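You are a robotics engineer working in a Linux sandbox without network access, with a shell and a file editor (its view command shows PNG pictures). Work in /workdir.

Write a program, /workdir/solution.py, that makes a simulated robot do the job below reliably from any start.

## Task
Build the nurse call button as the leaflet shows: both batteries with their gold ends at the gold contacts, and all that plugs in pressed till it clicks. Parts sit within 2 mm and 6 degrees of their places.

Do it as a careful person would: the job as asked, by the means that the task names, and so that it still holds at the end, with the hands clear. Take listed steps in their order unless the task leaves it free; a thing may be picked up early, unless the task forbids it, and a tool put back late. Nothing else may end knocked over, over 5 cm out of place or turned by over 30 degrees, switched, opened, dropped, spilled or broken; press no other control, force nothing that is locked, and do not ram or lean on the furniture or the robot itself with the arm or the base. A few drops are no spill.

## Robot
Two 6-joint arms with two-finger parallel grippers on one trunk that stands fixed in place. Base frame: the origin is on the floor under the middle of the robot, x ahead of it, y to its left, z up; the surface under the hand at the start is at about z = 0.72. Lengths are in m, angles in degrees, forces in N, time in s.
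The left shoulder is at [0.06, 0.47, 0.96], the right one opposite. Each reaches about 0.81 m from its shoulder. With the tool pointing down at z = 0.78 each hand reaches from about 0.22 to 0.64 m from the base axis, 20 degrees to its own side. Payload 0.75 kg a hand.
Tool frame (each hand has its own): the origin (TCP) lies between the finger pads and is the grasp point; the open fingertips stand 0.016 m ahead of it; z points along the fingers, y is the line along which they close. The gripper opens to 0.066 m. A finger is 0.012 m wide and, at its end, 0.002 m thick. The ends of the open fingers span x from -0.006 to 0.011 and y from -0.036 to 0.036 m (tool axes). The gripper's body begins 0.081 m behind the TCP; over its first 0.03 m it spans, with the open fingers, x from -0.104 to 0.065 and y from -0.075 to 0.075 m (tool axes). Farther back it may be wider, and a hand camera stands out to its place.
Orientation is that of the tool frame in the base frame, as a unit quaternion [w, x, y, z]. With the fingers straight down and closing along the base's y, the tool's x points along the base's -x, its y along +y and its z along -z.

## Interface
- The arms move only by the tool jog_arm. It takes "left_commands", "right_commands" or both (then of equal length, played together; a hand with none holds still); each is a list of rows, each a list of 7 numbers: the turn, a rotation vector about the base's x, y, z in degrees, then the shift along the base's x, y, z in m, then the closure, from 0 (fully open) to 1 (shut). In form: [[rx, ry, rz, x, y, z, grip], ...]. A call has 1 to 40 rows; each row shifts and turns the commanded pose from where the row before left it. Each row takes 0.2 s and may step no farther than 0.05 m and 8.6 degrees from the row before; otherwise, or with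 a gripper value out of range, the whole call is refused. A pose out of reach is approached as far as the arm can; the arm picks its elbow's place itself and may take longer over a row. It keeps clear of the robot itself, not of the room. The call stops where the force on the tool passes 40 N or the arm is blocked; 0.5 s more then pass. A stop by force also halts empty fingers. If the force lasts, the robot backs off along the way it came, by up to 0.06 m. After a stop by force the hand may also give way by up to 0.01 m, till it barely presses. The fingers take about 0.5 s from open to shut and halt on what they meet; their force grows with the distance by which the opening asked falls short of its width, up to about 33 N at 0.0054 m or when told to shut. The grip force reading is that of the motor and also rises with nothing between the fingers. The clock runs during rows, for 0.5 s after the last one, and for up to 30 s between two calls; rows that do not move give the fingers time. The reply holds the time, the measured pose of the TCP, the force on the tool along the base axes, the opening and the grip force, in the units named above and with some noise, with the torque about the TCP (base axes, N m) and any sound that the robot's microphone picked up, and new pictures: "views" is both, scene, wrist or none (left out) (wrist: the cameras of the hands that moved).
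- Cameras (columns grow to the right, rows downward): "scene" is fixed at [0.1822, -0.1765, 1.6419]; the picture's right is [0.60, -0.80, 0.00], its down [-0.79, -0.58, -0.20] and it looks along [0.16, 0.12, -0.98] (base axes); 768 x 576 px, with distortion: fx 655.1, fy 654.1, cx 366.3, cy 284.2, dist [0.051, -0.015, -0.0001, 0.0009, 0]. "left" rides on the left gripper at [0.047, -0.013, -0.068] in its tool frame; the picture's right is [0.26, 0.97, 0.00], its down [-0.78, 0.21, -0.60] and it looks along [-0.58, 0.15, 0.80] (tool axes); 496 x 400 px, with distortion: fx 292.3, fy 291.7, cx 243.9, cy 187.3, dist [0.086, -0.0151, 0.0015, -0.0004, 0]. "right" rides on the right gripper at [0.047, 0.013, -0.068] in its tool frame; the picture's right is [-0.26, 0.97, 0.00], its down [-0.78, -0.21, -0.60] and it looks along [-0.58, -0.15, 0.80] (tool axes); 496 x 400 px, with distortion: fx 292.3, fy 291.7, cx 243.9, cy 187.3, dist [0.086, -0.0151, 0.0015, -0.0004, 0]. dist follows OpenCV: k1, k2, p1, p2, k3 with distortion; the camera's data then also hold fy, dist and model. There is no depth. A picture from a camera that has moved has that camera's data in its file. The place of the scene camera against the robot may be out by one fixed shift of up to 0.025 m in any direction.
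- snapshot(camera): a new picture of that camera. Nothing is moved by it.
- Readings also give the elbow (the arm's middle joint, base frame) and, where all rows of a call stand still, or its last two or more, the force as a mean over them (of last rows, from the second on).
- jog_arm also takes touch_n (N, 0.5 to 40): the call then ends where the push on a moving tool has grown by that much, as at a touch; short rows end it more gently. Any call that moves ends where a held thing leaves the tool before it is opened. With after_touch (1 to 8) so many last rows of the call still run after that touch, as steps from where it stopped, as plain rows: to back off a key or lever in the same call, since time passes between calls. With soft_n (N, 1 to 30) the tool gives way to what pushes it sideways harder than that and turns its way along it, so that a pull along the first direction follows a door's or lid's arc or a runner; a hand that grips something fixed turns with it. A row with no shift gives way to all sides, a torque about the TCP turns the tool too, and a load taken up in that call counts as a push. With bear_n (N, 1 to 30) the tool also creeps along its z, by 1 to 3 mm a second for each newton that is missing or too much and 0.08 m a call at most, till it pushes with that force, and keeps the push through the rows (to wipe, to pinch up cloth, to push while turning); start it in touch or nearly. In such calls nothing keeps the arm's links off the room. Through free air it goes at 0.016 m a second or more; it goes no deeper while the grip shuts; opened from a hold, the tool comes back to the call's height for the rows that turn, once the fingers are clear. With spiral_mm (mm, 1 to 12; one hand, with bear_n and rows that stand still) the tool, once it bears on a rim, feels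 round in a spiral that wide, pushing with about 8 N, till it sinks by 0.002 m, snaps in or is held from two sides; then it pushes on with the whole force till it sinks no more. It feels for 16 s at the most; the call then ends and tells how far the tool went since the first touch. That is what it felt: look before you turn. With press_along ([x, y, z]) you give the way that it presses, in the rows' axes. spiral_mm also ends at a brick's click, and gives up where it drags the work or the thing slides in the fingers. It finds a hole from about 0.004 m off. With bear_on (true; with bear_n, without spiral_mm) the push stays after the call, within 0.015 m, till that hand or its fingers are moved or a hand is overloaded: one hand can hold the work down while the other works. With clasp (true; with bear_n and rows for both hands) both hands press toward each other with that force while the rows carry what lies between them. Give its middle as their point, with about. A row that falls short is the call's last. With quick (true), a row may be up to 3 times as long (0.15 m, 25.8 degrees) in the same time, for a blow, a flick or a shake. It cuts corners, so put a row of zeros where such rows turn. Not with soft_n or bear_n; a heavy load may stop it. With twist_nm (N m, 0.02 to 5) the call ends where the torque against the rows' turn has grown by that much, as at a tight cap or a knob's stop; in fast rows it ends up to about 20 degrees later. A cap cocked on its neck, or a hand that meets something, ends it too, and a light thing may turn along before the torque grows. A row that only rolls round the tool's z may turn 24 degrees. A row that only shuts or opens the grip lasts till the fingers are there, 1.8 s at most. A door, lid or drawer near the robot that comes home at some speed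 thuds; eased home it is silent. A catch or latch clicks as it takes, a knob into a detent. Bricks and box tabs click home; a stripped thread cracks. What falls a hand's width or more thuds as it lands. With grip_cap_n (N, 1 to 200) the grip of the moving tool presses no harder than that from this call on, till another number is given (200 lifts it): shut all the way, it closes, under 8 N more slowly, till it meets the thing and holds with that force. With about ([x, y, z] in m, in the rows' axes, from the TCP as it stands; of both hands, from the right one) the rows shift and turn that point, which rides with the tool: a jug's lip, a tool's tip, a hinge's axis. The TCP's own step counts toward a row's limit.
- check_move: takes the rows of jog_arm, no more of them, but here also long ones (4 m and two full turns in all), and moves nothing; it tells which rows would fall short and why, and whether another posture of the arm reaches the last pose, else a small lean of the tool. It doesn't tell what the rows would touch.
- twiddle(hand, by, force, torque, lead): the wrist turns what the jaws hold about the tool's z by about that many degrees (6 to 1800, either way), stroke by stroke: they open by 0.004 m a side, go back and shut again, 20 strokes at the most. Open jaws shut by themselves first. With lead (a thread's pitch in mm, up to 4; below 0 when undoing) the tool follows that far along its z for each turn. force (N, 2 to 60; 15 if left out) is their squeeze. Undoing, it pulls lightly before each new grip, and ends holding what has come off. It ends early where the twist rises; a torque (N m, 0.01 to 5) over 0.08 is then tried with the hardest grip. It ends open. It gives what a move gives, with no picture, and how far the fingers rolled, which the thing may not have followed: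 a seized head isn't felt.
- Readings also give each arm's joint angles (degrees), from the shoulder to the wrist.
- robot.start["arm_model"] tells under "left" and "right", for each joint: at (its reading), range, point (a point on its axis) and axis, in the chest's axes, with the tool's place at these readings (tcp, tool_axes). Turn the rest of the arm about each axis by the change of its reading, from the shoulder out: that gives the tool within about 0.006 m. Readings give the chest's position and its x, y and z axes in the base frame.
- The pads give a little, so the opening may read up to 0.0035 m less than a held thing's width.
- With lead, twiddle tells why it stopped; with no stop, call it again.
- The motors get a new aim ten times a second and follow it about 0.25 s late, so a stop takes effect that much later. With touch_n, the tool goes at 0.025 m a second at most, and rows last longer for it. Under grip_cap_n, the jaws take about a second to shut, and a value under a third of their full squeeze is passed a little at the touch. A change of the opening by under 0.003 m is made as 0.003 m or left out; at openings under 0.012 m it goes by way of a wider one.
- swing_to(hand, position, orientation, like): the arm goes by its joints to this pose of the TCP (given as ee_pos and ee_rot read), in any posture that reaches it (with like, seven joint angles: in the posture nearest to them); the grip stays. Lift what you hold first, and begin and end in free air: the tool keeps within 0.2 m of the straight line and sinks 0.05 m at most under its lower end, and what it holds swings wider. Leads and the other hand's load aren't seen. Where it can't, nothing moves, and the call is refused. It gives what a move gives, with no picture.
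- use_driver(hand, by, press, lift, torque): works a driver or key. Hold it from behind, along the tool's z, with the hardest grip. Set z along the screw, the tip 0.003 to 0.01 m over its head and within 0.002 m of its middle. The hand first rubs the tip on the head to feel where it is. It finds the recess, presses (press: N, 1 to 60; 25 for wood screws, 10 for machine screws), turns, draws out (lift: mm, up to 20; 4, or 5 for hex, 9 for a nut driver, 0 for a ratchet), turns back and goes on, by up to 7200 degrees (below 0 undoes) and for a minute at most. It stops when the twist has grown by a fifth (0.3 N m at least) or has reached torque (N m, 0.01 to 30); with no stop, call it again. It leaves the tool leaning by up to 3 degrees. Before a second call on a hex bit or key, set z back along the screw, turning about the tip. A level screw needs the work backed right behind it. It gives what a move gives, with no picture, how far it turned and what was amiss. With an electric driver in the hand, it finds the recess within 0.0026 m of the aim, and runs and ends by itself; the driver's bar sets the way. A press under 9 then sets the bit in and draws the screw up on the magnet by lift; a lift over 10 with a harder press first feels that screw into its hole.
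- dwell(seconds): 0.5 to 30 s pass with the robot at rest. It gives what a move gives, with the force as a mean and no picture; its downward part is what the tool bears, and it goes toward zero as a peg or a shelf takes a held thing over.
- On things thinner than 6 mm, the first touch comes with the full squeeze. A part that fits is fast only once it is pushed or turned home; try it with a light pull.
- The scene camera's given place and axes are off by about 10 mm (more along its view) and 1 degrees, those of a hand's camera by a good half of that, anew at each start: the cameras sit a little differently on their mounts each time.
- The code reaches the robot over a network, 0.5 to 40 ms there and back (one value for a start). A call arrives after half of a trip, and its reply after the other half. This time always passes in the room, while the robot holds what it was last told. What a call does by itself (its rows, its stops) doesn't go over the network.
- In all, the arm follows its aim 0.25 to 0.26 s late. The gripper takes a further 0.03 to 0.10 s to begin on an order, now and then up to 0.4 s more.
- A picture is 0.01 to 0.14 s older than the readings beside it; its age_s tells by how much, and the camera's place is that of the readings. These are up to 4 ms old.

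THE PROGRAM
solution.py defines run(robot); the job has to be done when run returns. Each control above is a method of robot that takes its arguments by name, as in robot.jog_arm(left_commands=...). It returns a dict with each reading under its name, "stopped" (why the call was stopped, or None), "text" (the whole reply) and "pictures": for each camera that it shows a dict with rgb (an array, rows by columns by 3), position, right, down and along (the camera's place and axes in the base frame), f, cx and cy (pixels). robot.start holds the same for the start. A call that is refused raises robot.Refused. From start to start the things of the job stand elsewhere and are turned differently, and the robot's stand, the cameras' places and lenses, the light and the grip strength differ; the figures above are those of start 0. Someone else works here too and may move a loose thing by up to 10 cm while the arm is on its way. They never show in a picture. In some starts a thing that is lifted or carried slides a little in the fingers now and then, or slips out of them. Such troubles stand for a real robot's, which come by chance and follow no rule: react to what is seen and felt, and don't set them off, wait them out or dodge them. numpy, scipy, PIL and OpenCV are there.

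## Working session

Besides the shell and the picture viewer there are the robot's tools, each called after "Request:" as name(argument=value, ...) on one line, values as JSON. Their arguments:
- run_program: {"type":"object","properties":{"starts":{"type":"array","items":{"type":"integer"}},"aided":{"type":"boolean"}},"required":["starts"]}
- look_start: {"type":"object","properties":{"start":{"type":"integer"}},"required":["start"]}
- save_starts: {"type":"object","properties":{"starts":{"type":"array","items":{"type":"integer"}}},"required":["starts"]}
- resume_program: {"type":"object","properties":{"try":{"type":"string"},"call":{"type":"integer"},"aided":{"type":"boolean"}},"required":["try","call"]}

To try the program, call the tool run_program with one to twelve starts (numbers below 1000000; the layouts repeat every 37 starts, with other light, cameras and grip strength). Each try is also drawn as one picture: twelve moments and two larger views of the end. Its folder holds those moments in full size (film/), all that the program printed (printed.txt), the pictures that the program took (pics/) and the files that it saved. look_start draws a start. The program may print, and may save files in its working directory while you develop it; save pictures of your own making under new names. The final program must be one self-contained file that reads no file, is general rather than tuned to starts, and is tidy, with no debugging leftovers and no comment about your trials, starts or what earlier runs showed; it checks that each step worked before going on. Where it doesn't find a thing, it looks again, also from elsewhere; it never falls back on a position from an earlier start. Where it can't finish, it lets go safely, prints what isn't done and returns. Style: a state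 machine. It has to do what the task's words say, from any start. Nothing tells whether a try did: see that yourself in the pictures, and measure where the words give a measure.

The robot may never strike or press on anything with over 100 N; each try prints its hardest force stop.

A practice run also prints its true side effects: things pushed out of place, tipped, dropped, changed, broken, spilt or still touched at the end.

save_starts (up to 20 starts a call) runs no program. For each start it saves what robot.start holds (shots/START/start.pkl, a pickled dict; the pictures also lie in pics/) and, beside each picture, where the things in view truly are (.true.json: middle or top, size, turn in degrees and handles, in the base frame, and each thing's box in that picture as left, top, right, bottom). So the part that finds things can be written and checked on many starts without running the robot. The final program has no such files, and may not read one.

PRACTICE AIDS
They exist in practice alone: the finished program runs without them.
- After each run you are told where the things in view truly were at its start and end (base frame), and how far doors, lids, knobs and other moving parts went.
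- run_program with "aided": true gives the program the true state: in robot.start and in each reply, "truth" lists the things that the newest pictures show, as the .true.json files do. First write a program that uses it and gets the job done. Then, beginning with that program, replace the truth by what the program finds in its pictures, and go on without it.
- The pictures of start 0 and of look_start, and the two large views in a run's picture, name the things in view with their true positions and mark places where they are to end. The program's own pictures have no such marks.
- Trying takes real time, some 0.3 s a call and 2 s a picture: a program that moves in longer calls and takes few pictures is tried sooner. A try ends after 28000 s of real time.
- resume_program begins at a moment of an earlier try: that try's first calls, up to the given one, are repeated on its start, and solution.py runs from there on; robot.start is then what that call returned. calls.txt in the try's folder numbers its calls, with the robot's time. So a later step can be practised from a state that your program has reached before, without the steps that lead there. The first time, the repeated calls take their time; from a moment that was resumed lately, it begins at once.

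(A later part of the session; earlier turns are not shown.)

View /workdir/v/a.png

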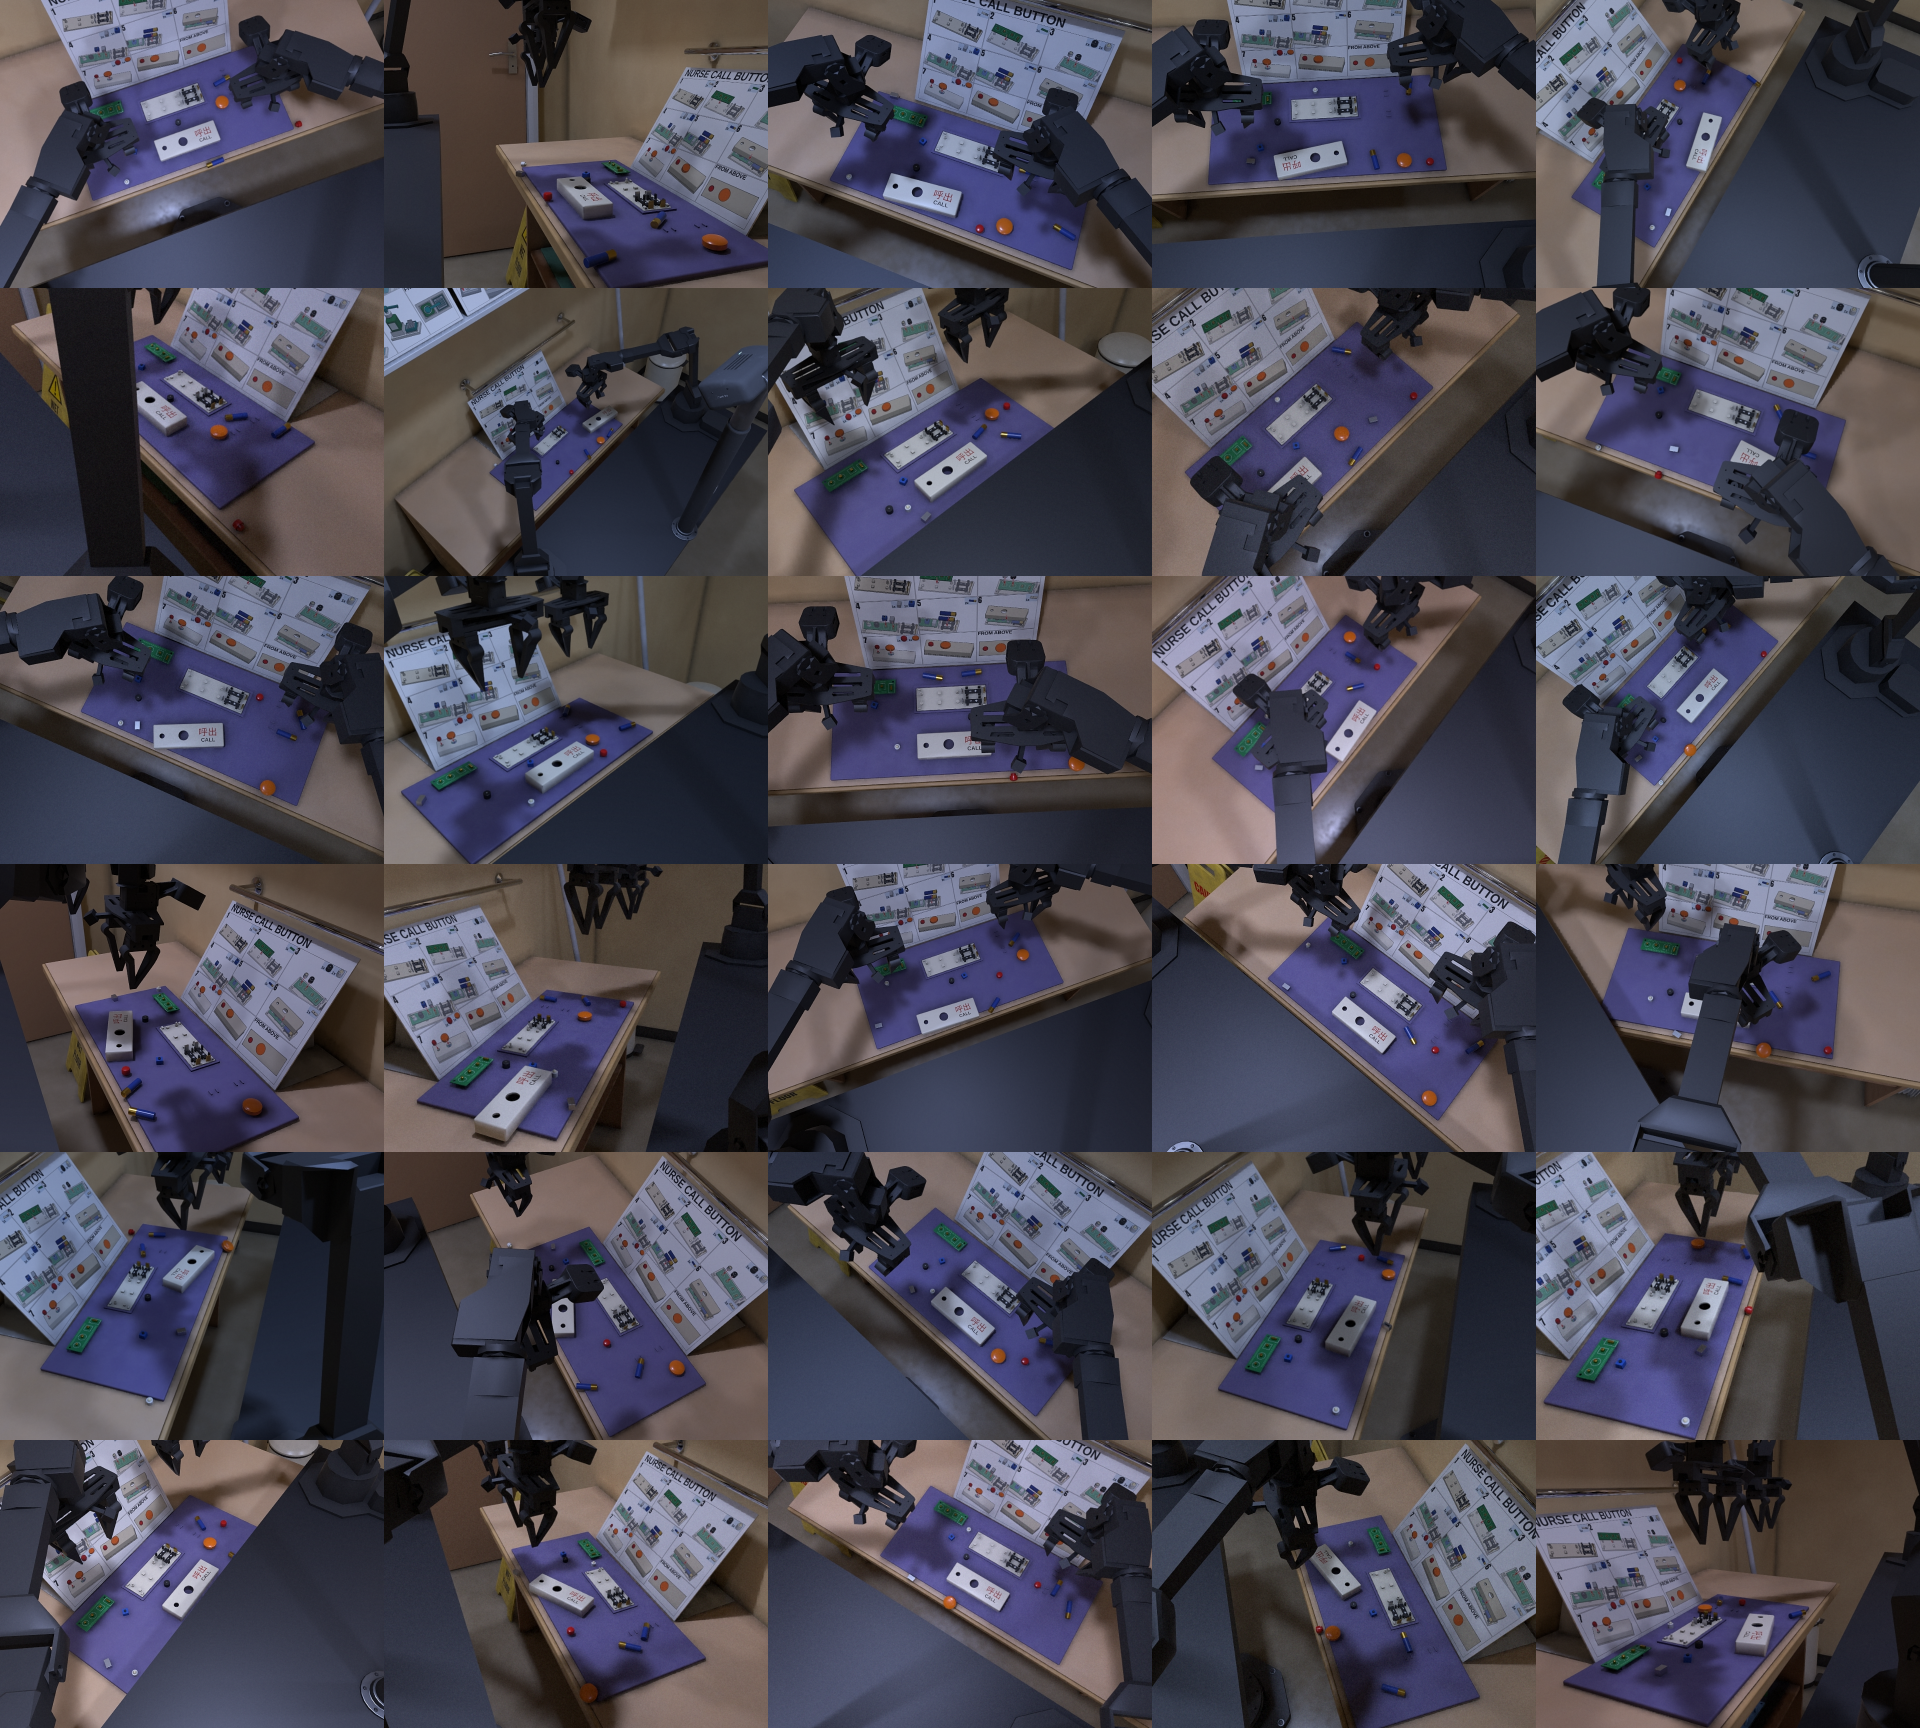

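```bash
cd /workdir; cat > lib0.py <<'EOF'
import numpy as np, pickle, time
from scipy.spatial.transform import Rotation as Rot
def qmat(q): return Rot.from_quat([q[1],q[2],q[3],q[0]]).as_matrix()
DOWN=np.array([[-1,0,0],[0,1,0],[0,0,-1.]])
def Rz(d): return Rot.from_euler('z',d,degrees=True).as_matrix()
def Ry(d): return Rot.from_euler('y',d,degrees=True).as_matrix()
def Rx(d): return Rot.from_euler('x',d,degrees=True).as_matrix()
class Bot:
    def __init__(s,robot):
        s.r=robot; s.last=robot.start; s.log=[('start',None,robot.start)]; s.grip={'left':0,'right':0}
    def pose(s,h): return np.array(s.last[h+'_ee_pos']),qmat(s.last[h+'_ee_rot'])
    def jog(s,h,rows,views='none',**k):
        r=s.r.jog_arm(**{h+'_commands':[list(map(float,x)) for x in rows]},views=views,**k)
        s.last=r; s.log.append(('jog',(h,rows,k),r)); return r
    def snap(s,c):
        r=s.r.snapshot(camera=c); s.log.append(('snap',c,r)); return r
    def go(s,h,p,R,grip=None,views='none',step=0.03,hold=1,**k):
        if grip is not None: s.grip[h]=grip
        p0,R0=s.pose(h); d=np.array(p)-p0; rv=np.degrees(Rot.from_matrix(R@R0.T).as_rotvec())
        n=int(max(1,np.ceil(np.linalg.norm(d)/step),np.ceil(np.linalg.norm(rv)/7)))
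        rows=[[*(rv/n),*(d/n),s.grip[h]]]*n+[[0]*6+[s.grip[h]]]*hold
        r=s.jog(h,rows,views,**k)
        p1,R1=s.pose(h)
        print(h,'go',np.round(p,4),'err mm',np.round((p1-p)*1000,1),'rot',np.round(np.degrees(Rot.from_matrix(R1@R.T).as_rotvec()),1),'F',r[h+'_force'],r['stopped'],'t',r['clock'])
        return r
    def save(s): pickle.dump(s.log,open('log.pkl','wb'))
EOF
cat lib0.py > solution.py; cat >> solution.py <<'EOF'
def run(robot):
    b=Bot(robot)
    t0=time.time()
    # leaflet
    for y in (0.0,-0.08):
        for z,x,tilt in ((0.93,0.55,-20),(0.86,0.50,-20)):
            r=b.go('left',[x,y,z],Ry(tilt)@DOWN,views='wrist')
    print(r['text']); print(r.keys()); print(r.get('truth'))
    r=b.go('left',[0.45,0.05,0.85],DOWN,views='wrist')
    r=b.go('left',[0.495,0.05,0.79],DOWN,views='wrist')
    r=b.go('left',[0.495,0.05,0.79],DOWN,views='wrist',grip=1)
    r=b.go('left',[0.41,0.055,0.77],DOWN,views='wrist',grip=0.5)
    r=b.go('left',[0.46,-0.024,0.77],DOWN,views='wrist',grip=0)
    r=b.go('left',[0.365,0.124,0.77],DOWN,views='wrist',grip=0)
    r=b.go('left',[0.297,-0.022,0.77],DOWN,views='wrist',grip=0)
    r=b.go('left',[0.46,-0.10,0.80],DOWN,views='wrist',grip=0)
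    r=b.go('left',[0.35,0.25,0.90],DOWN,grip=0)
    for y in (-0.19,-0.27):
        for z,x,tilt in ((0.93,0.55,-20),(0.86,0.50,-20)):
            r=b.go('right',[x,y,z],Ry(tilt)@DOWN,views='wrist')
    r=b.go('right',[0.46,-0.19,0.79],DOWN,views='wrist')
    r=b.go('right',[0.46,-0.19,0.79],Rz(90)@DOWN,views='wrist')
    r=b.go('right',[0.385,-0.26,0.78],DOWN,views='wrist')
    r=b.go('right',[0.28,-0.35,0.78],DOWN,views='wrist')
    r=b.go('right',[0.34,-0.135,0.81],DOWN,views='wrist')
    print('real',time.time()-t0)
    b.save()
EOF
```

```text
(no output)
```

Request:
run_program(starts=[0], aided=true)

```text
start 0: the program ran to its end; ended at 38 s after 22 calls; force stops 0; side effects: none; picture: runs/003_start0/film.png
truly, at the start (base frame, m): circuit board middle [0.495, 0.05, 0.741], turned -90.0 degrees; signal lamp middle [0.297, -0.022, 0.736], turned 144.0 degrees; round buzzer middle [0.462, -0.024, 0.735], turned 19.0 degrees; push switch middle [0.41, 0.055, 0.736], turned -90.0 degrees; radio module middle [0.365, 0.124, 0.735], turned -36.0 degrees; battery cell middle [0.279, -0.309, 0.736], turned 8.0 degrees; battery cell middle [0.383, -0.281, 0.736], turned -14.0 degrees; call unit cover middle [0.34, -0.135, 0.742], turned -90.0 degrees; round call key middle [0.28, -0.372, 0.737], turned -53.0 degrees; lamp lens middle [0.387, -0.243, 0.737], turned 172.0 degrees; purple work board middle [0.41, -0.135, 0.728], turned -90.0 degrees; call unit back middle [0.46, -0.135, 0.739], turned -90.0 degrees; call button leaflet middle [0.645, -0.135, 0.853], turned -90.0 degrees
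truly, at the end (base frame, m): circuit board middle [0.495, 0.05, 0.741], turned -90.0 degrees; signal lamp middle [0.297, -0.022, 0.736], turned 144.0 degrees; round buzzer middle [0.462, -0.024, 0.735], turned 19.0 degrees; push switch middle [0.41, 0.055, 0.736], turned -90.0 degrees; radio module middle [0.365, 0.124, 0.735], turned -36.0 degrees; battery cell middle [0.383, -0.281, 0.736], turned -14.0 degrees; call unit cover middle [0.34, -0.135, 0.742], turned -90.0 degrees; round call key middle [0.28, -0.372, 0.737], turned -53.0 degrees; lamp lens middle [0.387, -0.243, 0.737], turned 172.0 degrees; purple work board middle [0.41, -0.135, 0.728], turned -90.0 degrees; call unit back middle [0.46, -0.135, 0.739], turned -90.0 degrees; call button leaflet middle [0.645, -0.135, 0.853], turned -90.0 degrees
me': 'lamp lens', 'centre': [0.387, -0.243, 0.737], 'size': [0.018, 0.018, 0.017], 'yaw': 172.0, 'tilt': 0, 'foot_top_z': [0.729, 0.746]}, {'name': 'call unit back', 'centre': [0.46, -0.135, 0.739], 'size': [0.17, 0.058, 0.02], 'yaw': -90.0, 'tilt': 0, 'foot_top_z': [0.729, 0.749]}, {'name': 'call button leaflet', 'centre': [0.645, -0.135, 0.853], 'size': [0.42, 0.193, 0.265], 'yaw': -90.0, 'tilt': 0, 'foot_top_z': [0.72, 0.985]}, {'name': 'purple work board', 'centre': [0.41, -0.135, 0.728], 'size': [0.58, 0.27, 0.017], 'yaw': -90.0, 'tilt': 0, 'foot_top_z': [0.72, 0.737]}]
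left go [0.45 0.05 0.85] err mm [ -5.7  -5.  -12.9] rot [0.5 0.3 0.3] F [11.4, -12.7, -2.1] None t 6.0
left go [0.495 0.05  0.79 ] err mm [1.2 1.6 9.9] rot [-0.5 -0.2  0. ] F [4.3, -4.1, -1.0] None t 7.3
left go [0.495 0.05  0.79 ] err mm [ -2.1   4.9 -10.6] rot [0.5 0.5 0. ] F [11.7, -10.8, -3.7] None t 8.3
left go [0.41  0.055 0.77 ] err mm [3.1 0.5 3.2] rot [ 0.   0.  -0.6] F [8.9, -10.1, -4.1] None t 9.6
left go [ 0.46  -0.024  0.77 ] err mm [-14.4  28.   11.4] rot [-0.5 -0.7 -0.1] F [-7.4, 9.9, 0.8] None t 10.8
left go [0.365 0.124 0.77 ] err mm [-6.1 -3.3 -5.6] rot [0.3 0.1 0.2] F [5.5, -7.5, -4.3] None t 12.5
left go [ 0.297 -0.022  0.77 ] err mm [ 4.7  4.7 10.5] rot [-0.5 -0.6 -0.1] F [-4.3, 8.9, 1.7] None t 14.5
left go [ 0.46 -0.1   0.8 ] err mm [-99.4  47.6 -17.2] rot [-0.1 -0.2  0.1] F [-7.4, 11.5, 2.9] None t 15.6
left go [0.35 0.25 0.9 ] err mm [ 0.5 -5.3  2.6] rot [-0.6  0.2 -0.1] F [5.0, -4.9, -1.0] None t 18.6
right go [ 0.55 -0.19  0.93] err mm [-3.5 -3.9 -5.4] rot [-0.4  0.3  0.4] F [-8.6, -6.3, -0.5] None t 21.1
right go [ 0.5  -0.19  0.86] err mm [ 1.7 -0.6 -4.2] rot [-0.4  0.7 -0.3] F [7.8, 5.7, -2.0] None t 22.4
right go [ 0.55 -0.27  0.93] err mm [-1.2  2.7 -6. ] rot [-0.1  0.5 -0. ] F [-0.7, 0.0, -4.4] None t 23.9
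right go [ 0.5  -0.27  0.86] err mm [ 0.  -2.2  5.2] rot [ 0.5 -0.6 -0. ] F [8.0, 3.9, -2.1] None t 25.3
right go [ 0.46 -0.19  0.79] err mm [ 0.6 -0.4  9.1] rot [-0.1 -1.1 -0.1] F [-6.8, -5.5, 0.8] None t 26.8
right go [ 0.46 -0.19  0.79] err mm [-2.9  2.  -0.5] rot [ 0.2  2.1 -0.2] F [-8.9, -6.0, 1.2] None t 30.2
right go [ 0.385 -0.26   0.78 ] err mm [ 1.1  1.2 -1.9] rot [-1.8  0.6  0.7] F [6.0, 4.4, -4.4] None t 33.5
right go [ 0.28 -0.35  0.78] err mm [5.6 1.5 6.9] rot [ 0.  -0.3 -0.6] F [4.2, 3.8, -3.9] None t 35.2
right go [ 0.34  -0.135  0.81 ] err mm [-2.9 -7.7 -3. ] rot [-0.1 -0.5 -0.1] F [-3.2, -6.2, 2.3] None t 37.6
real 31.16684103012085
```

```bash
cd /workdir; ls runs/003_start0 runs/003_start0/pics | head -80; cut -c1-600 runs/003_start0/printed.txt | head -40; cat runs/003_start0/calls.txt | cut -c1-200 | head
```

```text
runs/003_start0:
calls.txt
film
film.png
log.pkl
pics
printed.txt
solution.py

runs/003_start0/pics:
000_left.json
000_left.png
000_right.json
000_right.png
000_scene.json
000_scene.png
001_left.json
001_left.png
002_left.json
002_left.png
003_left.json
003_left.png
004_left.json
004_left.png
005_left.json
005_left.png
007_left.json
007_left.png
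008_left.json
008_left.png
009_left.json
009_left.png
010_left.json
010_left.png
011_left.json
011_left.png
013_left.json
013_left.png
014_left.json
014_left.png
017_right.json
017_right.png
018_right.json
018_right.png
019_right.json
019_right.png
021_right.json
021_right.png
022_right.json
022_right.png
023_right.json
023_right.png
025_right.json
025_right.png
026_right.json
026_right.png
028_right.json
028_right.png
left go [0.55 0.   0.93] err mm [-89.2  24.2  23.2] rot [ 0.1  8.9 -0.1] F [-5.6, 6.6, -1.2] None t 1.7
left go [0.5  0.   0.86] err mm [ 3.2  5.6 -9.7] rot [ 0.5  0.3 -0.3] F [5.1, -5.3, 0.0] None t 3.2
left go [ 0.55 -0.08  0.93] err mm [-45.8  83.8 -71.6] rot [ 0.1 -0.   0. ] F [-4.7, 6.0, 0.2] None t 4.0
left go [ 0.5  -0.08  0.86] err mm [ 3.3 82.5 -1.8] rot [ 0.1 -0.   0. ] F [-3.2, 5.2, 1.3] None t 4.7
clock: 4.7
left_ee_pos: [0.5033, 0.0025, 0.8582]
left_ee_rot: [0.174, 0.0, 0.985, 0.001]
left_force: [-3.2, 5.2, 1.3]
left_wrist_torque: [-0.08, -0.07, 0.07]
left_finger_gap: 0.066
left_gripper_force: 0.1
left_joint angles: [51.3, 69.0, 0.0, 14.5, -15.6, 84.0, 51.2]
left_elbow: [0.2479, 0.2351, 1.0119]
left hand out of reach, approached as far as the arm can: row 1 (row 1: joint 2 at its end (1 is at the shoulder); short by 0.026 m and 0.0 degrees)
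right_ee_pos: [0.3758, -0.3106, 1.0463]
right_ee_rot: [-0.011, -0.001, 1.0, -0.005]
right_force: [-1.4, -0.1, -1.1]
right_wrist_torque: [-0.02, -0.12, -0.03]
right_finger_gap: 0.066
right_gripper_force: 0.0
right_joint angles: [26.8, -0.2, 0.0, 92.9, 0.1, 88.7, 26.6]
right_elbow: [0.1122, -0.444, 1.2599]
left joints allow a turn about the tool's z of: [220.0, -120.0]
chest position: [0.0001, -0.0, 0.9598]
chest axes: [[1.0, 0.0, 0.0], [0.0, 1.0, 0.0], [0.0, 0.0, 1.0]]
dict_keys(['stopped', 'text', 'clock', 'left_ee_pos', 'left_ee_rot', 'left_force', 'left_wrist_torque', 'left_finger_gap', 'left_gripper_force', 'left_joint angles', 'left_elbow', 'left hand out of reach, approached as far as the arm can', 'right_ee_pos', 'right_ee_rot', 'right_force', 'right_wrist_torque', 'right_finger_gap', 'right_gripper_force', 'right_joint angles', 'right_elbow', "left joints allow a turn about the tool's z of", 'chest position', 'chest axes', 'truth', 'pictures'])
[{'name': 'circuit board', 'centre': [0.495, 0.05, 0.741], 'size': [0.1, 0.036, 0.008], 'yaw': -90.0, 'tilt': 0, 'foot_top_z': [0.737, 0.745]}, {'name': 'signal lamp', 'centre': [0.297, -0.022, 0.736], 'size': [0.013, 0.013, 0.014], 'yaw': 144.0, 'tilt': 0, 'foot_top_z': [0.729, 0.743]}, {'name': 'round buzzer', 'centre': [0.462, -0.024, 0.735], 'size': [0.016, 0.016, 0.012], 'yaw': 19.0, 'tilt': 0, 'foot_top_z': [0.729, 0.741]}, {'name': 'push switch', 'centre': [0.41, 0.055, 0.736], 'size': [0.014, 0.014, 0.014], 'yaw': -90.0, 'tilt': 0, 'foot_top_z': [0.729, 0.743]}, {'name': 'radio module'
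left go [0.45 0.05 0.85] err mm [ -5.7  -5.  -12.9] rot [0.5 0.3 0.3] F [11.4, -12.7, -2.1] None t 6.0
left go [0.495 0.05  0.79 ] err mm [1.2 1.6 9.9] rot [-0.5 -0.2  0. ] F [4.3, -4.1, -1.0] None t 7.3
left go [0.495 0.05  0.79 ] err mm [ -2.1   4.9 -10.6] rot [0.5 0.5 0. ] F [11.7, -10.8, -3.7] None t 8.3
left go [0.41  0.055 0.77 ] err mm [3.1 0.5 3.2] rot [ 0.   0.  -0.6] F [8.9, -10.1, -4.1] None t 9.6
left go [ 0.46  -0.024  0.77 ] err mm [-14.4  28.   11.4] rot [-0.5 -0.7 -0.1] F [-7.4, 9.9, 0.8] None t 10.8
left go [0.365 0.124 0.77 ] err mm [-6.1 -3.3 -5.6] rot [0.3 0.1 0.2] F [5.5, -7.5, -4.3] None t 12.5
left go [ 0.297 -0.022  0.77 ] err mm [ 4.7  4.7 10.5] rot [-0.5 -0.6 -0.1] F [-4.3, 8.9, 1.7] None t 14.5
left go [ 0.46 -0.1   0.8 ] err mm [-99.4  47.6 -17.2] rot [-0.1 -0.2  0.1] F [-7.4, 11.5, 2.9] None t 15.6
left go [0.35 0.25 0.9 ] err mm [ 0.5 -5.3  2.6] rot [-0.6  0.2 -0.1] F [5.0, -4.9, -1.0] None t 18.6
right go [ 0.55 -0.19  0.93] err mm [-3.5 -3.9 -5.4] rot [-0.4  0.3  0.4] F [-8.6, -6.3, -0.5] None t 21.1
right go [ 0.5  -0.19  0.86] err mm [ 1.7 -0.6 -4.2] rot [-0.4  0.7 -0.3] F [7.8, 5.7, -2.0] None t 22.4
right go [ 0.55 -0.27  0.93] err mm [-1.2  2.7 -6. ] rot [-0.1  0.5 -0. ] F [-0.7, 0.0, -4.4] None t 23.9
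right go [ 0.5  -0.27  0.86] err mm [ 0.  -2.2  5.2] rot [ 0.5 -0.6 -0. ] F [8.0, 3.9, -2.1] None t 25.3
1 1.7 s jog_arm
2 3.2 s jog_arm
3 4.0 s jog_arm
4 4.7 s jog_arm
5 6.0 s jog_arm
6 7.3 s jog_arm
7 8.3 s jog_arm
8 9.6 s jog_arm
9 10.8 s jog_arm
10 12.5 s jog_arm
```

```bash
cd /workdir; python3 -c "
import pickle,json,numpy as np
for s in range(37):
    d=pickle.load(open(f'shots/{s}/start.pkl','rb'))
    t={x['name']:x for x in json.load(open(f'shots/{s}/pics/000_scene.true.json'))['things']}
    m=d['arm_model'];c=np.array(d['chest position'])
    L=np.array(m['left']['point'][1])+c;R=np.array(m['right']['point'][1])+c
    b=np.array(t['call unit back']['centre'])
    p=d['pictures']
    print(s,L.round(3),R.round(3),'back',b,'dL %.3f dR %.3f'%(np.hypot(*(b-L)[:2]),np.hypot(*(b-R)[:2])),d['left_ee_pos'],d['right_ee_pos'],p['left']['rgb'].shape[:2],p['left']['f'],p['right']['f'],p['scene']['f'])
"
```

```text
0 [0.06 0.47 0.96] [ 0.06 -0.47  0.96] back [ 0.46  -0.135  0.739] dL 0.725 dR 0.522 [0.348, 0.0578, 0.9833] [0.3761, -0.3108, 1.0461] (400, 496) 292.3 292.3 655.1
1 [0.06 0.47 0.96] [ 0.06 -0.47  0.96] back [ 0.51  -0.135  0.739] dL 0.754 dR 0.561 [0.2881, -0.0043, 0.9917] [0.3536, -0.3765, 1.0024] (400, 496) 292.3 292.3 792.9
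2 [0.06 0.47 0.96] [ 0.06 -0.47  0.96] back [ 0.51  -0.035  0.739] dL 0.676 dR 0.626 [0.3835, 0.1641, 0.9591] [0.3728, -0.1876, 1.0207] (400, 496) 292.3 292.3 790.7
3 [0.06 0.47 0.96] [ 0.06 -0.47  0.96] back [ 0.51  -0.035  0.739] dL 0.676 dR 0.626 [0.3304, 0.1252, 1.0432] [0.3214, -0.1457, 1.0431] (400, 496) 292.3 292.3 753.1
4 [0.06 0.47 0.96] [ 0.06 -0.47  0.96] back [0.46  0.015 0.739] dL 0.606 dR 0.629 [0.363, 0.2079, 1.0292] [0.3226, -0.1428, 0.9971] (400, 496) 292.3 292.3 711.9
5 [0.06 0.47 0.96] [ 0.06 -0.47  0.96] back [0.491 0.088 0.739] dL 0.576 dR 0.705 [0.3693, 0.196, 1.0238] [0.3317, -0.1197, 0.9945] (400, 496) 292.3 292.3 769.7
6 [0.06 0.47 0.96] [ 0.06 -0.47  0.96] back [0.51  0.015 0.739] dL 0.640 dR 0.662 [0.371, 0.191, 0.9716] [0.3904, -0.1455, 0.9634] (400, 496) 292.3 292.3 703.9
7 [0.06 0.47 0.96] [ 0.06 -0.47  0.96] back [0.56  0.015 0.739] dL 0.676 dR 0.696 [0.3892, 0.1508, 0.9657] [0.3371, -0.1034, 1.01] (400, 496) 292.3 292.3 792.9
8 [0.06 0.47 0.96] [ 0.06 -0.47  0.96] back [0.51  0.015 0.739] dL 0.640 dR 0.662 [0.3689, 0.1962, 0.9799] [0.3937, -0.1353, 0.9554] (400, 496) 292.3 292.3 792.9
9 [0.06 0.47 0.96] [ 0.06 -0.47  0.96] back [ 0.51  -0.085  0.739] dL 0.714 dR 0.592 [0.3423, 0.0874, 1.0336] [0.4049, -0.2712, 1.0303] (400, 496) 292.3 292.3 780.3
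10 [0.06 0.47 0.96] [ 0.06 -0.47  0.96] back [ 0.46  -0.085  0.739] dL 0.684 dR 0.555 [0.3483, 0.0504, 0.9642] [0.3441, -0.2373, 0.9851] (400, 496) 292.3 292.3 648.7
11 [0.06 0.47 0.96] [ 0.06 -0.47  0.96] back [ 0.51  -0.035  0.739] dL 0.677 dR 0.626 [0.3253, 0.139, 0.9891] [0.3285, -0.1295, 1.0314] (400, 496) 292.3 292.3 792.9
12 [0.06 0.47 0.96] [ 0.06 -0.47  0.96] back [ 0.46  -0.035  0.739] dL 0.644 dR 0.591 [0.3909, 0.1434, 0.9578] [0.3239, -0.1414, 0.9977] (400, 496) 292.3 292.3 792.9
13 [0.06 0.47 0.96] [ 0.06 -0.47  0.96] back [0.41  0.015 0.739] dL 0.574 dR 0.598 [0.378, 0.1779, 0.9871] [0.3391, -0.0948, 1.002] (400, 496) 292.3 292.3 792.9
14 [0.06 0.47 0.96] [ 0.06 -0.47  0.96] back [ 0.51  -0.135  0.739] dL 0.754 dR 0.561 [0.2808, 0.0702, 1.0558] [0.412, -0.3168, 0.9656] (400, 496) 292.3 292.3 790.6
15 [0.06 0.47 0.96] [ 0.06 -0.47  0.96] back [0.51  0.065 0.739] dL 0.605 dR 0.699 [0.4044, 0.2246, 1.0104] [0.2786, -0.0756, 1.0565] (400, 496) 292.3 292.3 792.9
16 [0.06 0.47 0.96] [ 0.06 -0.47  0.96] back [ 0.46  -0.085  0.739] dL 0.684 dR 0.555 [0.3412, 0.0924, 1.0023] [0.4212, -0.2711, 0.9848] (400, 496) 292.3 292.3 768.9
17 [0.06 0.47 0.96] [ 0.06 -0.47  0.96] back [ 0.46  -0.085  0.739] dL 0.684 dR 0.555 [0.273, 0.097, 1.0646] [0.3766, -0.1795, 1.002] (400, 496) 292.3 292.3 763.8
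18 [0.06 0.47 0.96] [ 0.06 -0.47  0.96] back [0.46  0.015 0.739] dL 0.606 dR 0.629 [0.3621, 0.2088, 1.0187] [0.2778, -0.0785, 1.0396] (400, 496) 292.3 292.3 792.9
19 [0.06 0.47 0.96] [ 0.06 -0.47  0.96] back [0.51  0.015 0.739] dL 0.640 dR 0.662 [0.3823, 0.1673, 0.9833] [0.3877, -0.152, 0.9653] (400, 496) 292.3 292.3 670.7
20 [0.06 0.47 0.96] [ 0.06 -0.47  0.96] back [ 0.46  -0.135  0.739] dL 0.725 dR 0.522 [0.3462, 0.0672, 0.9699] [0.3917, -0.2297, 0.9769] (400, 496) 292.3 292.3 598.3
21 [0.06 0.47 0.96] [ 0.06 -0.47  0.96] back [0.51  0.015 0.739] dL 0.640 dR 0.662 [0.3154, 0.1611, 1.0456] [0.3383, -0.1003, 1.0055] (400, 496) 292.3 292.3 792.9
22 [0.06 0.47 0.96] [ 0.06 -0.47  0.96] back [0.51  0.015 0.739] dL 0.640 dR 0.662 [0.3195, 0.1517, 1.0397] [0.3239, -0.1407, 1.0085] (400, 496) 292.3 292.3 792.9
23 [0.06 0.47 0.96] [ 0.06 -0.47  0.96] back [0.46  0.015 0.739] dL 0.606 dR 0.629 [0.3555, 0.2208, 1.031] [0.3974, -0.1235, 0.9692] (400, 496) 292.3 292.3 645.0
24 [0.06 0.47 0.96] [ 0.06 -0.47  0.96] back [ 0.41  -0.085  0.739] dL 0.656 dR 0.520 [0.341, 0.0924, 0.999] [0.3481, -0.2316, 1.0457] (400, 496) 292.3 292.3 715.9
25 [0.06 0.47 0.96] [ 0.06 -0.47  0.96] back [0.491 0.018 0.739] dL 0.625 dR 0.651 [0.3401, 0.0936, 0.9999] [0.3854, -0.1581, 0.9663] (400, 496) 292.3 292.3 771.2
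26 [0.06 0.47 0.96] [ 0.06 -0.47  0.96] back [0.51  0.015 0.739] dL 0.640 dR 0.662 [0.3284, 0.1322, 1.0395] [0.3253, -0.1374, 0.9925] (400, 496) 292.3 292.3 792.9
27 [0.06 0.47 0.96] [ 0.06 -0.47  0.96] back [0.56  0.065 0.739] dL 0.644 dR 0.732 [0.3856, 0.2814, 0.9986] [0.2749, -0.0876, 1.0491] (400, 496) 292.3 292.3 694.3
28 [0.06 0.47 0.96] [ 0.06 -0.47  0.96] back [ 0.51  -0.035  0.739] dL 0.676 dR 0.626 [0.2776, 0.0824, 1.0645] [0.4041, -0.2115, 0.9711] (400, 496) 292.3 292.3 726.0
29 [0.06 0.47 0.96] [ 0.06 -0.47  0.96] back [0.51  0.015 0.739] dL 0.640 dR 0.662 [0.3288, 0.1308, 1.0339] [0.3182, -0.1532, 1.0387] (400, 496) 292.3 292.3 719.8
30 [0.06 0.47 0.96] [ 0.06 -0.47  0.96] back [ 0.51  -0.085  0.739] dL 0.714 dR 0.592 [0.3516, 0.0313, 1.0253] [0.3839, -0.2497, 0.9775] (400, 496) 292.3 292.3 792.9
31 [0.06 0.47 0.96] [ 0.06 -0.47  0.96] back [ 0.36  -0.035  0.739] dL 0.587 dR 0.528 [0.3282, 0.1319, 1.032] [0.323, -0.1421, 1.0282] (400, 496) 292.3 292.3 693.1
32 [0.06 0.47 0.96] [ 0.06 -0.47  0.96] back [ 0.56  -0.035  0.739] dL 0.711 dR 0.663 [0.3228, 0.1449, 1.0269] [0.3108, -0.168, 1.0463] (400, 496) 292.3 292.3 704.7
33 [0.06 0.47 0.96] [ 0.06 -0.47  0.96] back [ 0.46  -0.135  0.739] dL 0.725 dR 0.522 [0.2801, 0.0727, 1.0577] [0.4163, -0.2789, 1.0025] (400, 496) 292.3 292.3 677.4
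34 [0.06 0.47 0.96] [ 0.06 -0.47  0.96] back [ 0.56  -0.085  0.739] dL 0.747 dR 0.631 [0.3383, 0.1022, 1.0333] [0.3242, -0.1408, 1.054] (400, 496) 292.3 292.3 699.4
35 [0.06 0.47 0.96] [ 0.06 -0.47  0.96] back [0.51  0.015 0.739] dL 0.640 dR 0.661 [0.3763, 0.1793, 0.9729] [0.4003, -0.1121, 0.959] (400, 496) 292.3 292.3 792.9
36 [0.06 0.47 0.96] [ 0.06 -0.47  0.96] back [0.46  0.015 0.739] dL 0.606 dR 0.629 [0.3685, 0.1958, 0.9729] [0.3923, -0.1394, 0.9751] (400, 496) 292.3 292.3 721.5
```

```bash
cd /workdir; cat > mont.py <<'EOF'
import sys,cv2,numpy as np
def mont(ims,cols,out,scale=1.0,labels=None):
    H=max(i.shape[0] for i in ims);W=max(i.shape[1] for i in ims)
    rows=(len(ims)+cols-1)//cols
    M=np.zeros((rows*H,cols*W,3),np.uint8)
    for k,i in enumerate(ims):
        i=i.copy()
        if labels: cv2.putText(i,str(labels[k]),(3,14),0,0.45,(0,255,255),1)
        M[k//cols*H:k//cols*H+i.shape[0],k%cols*W:k%cols*W+i.shape[1]]=i
    if scale!=1: M=cv2.resize(M,None,fx=scale,fy=scale,interpolation=cv2.INTER_CUBIC if scale>1 else cv2.INTER_AREA)
    cv2.imwrite(out,M)
if __name__=='__main__':
    cols=int(sys.argv[1]);scale=float(sys.argv[2]);fs=sys.argv[3:]
    mont([cv2.imread(f) for f in fs],cols,'v/a.png',scale,[f.split('/')[-1][:-4] for f in fs])
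EOF
python3 mont.py 4 1 runs/003_start0/pics/0{01,02,05,07,08,09,10,11,13,14}_left.png runs/003_start0/pics/0{17,18,19,21,22,23,25,26,28}_right.png
```

```text
(no output)
```

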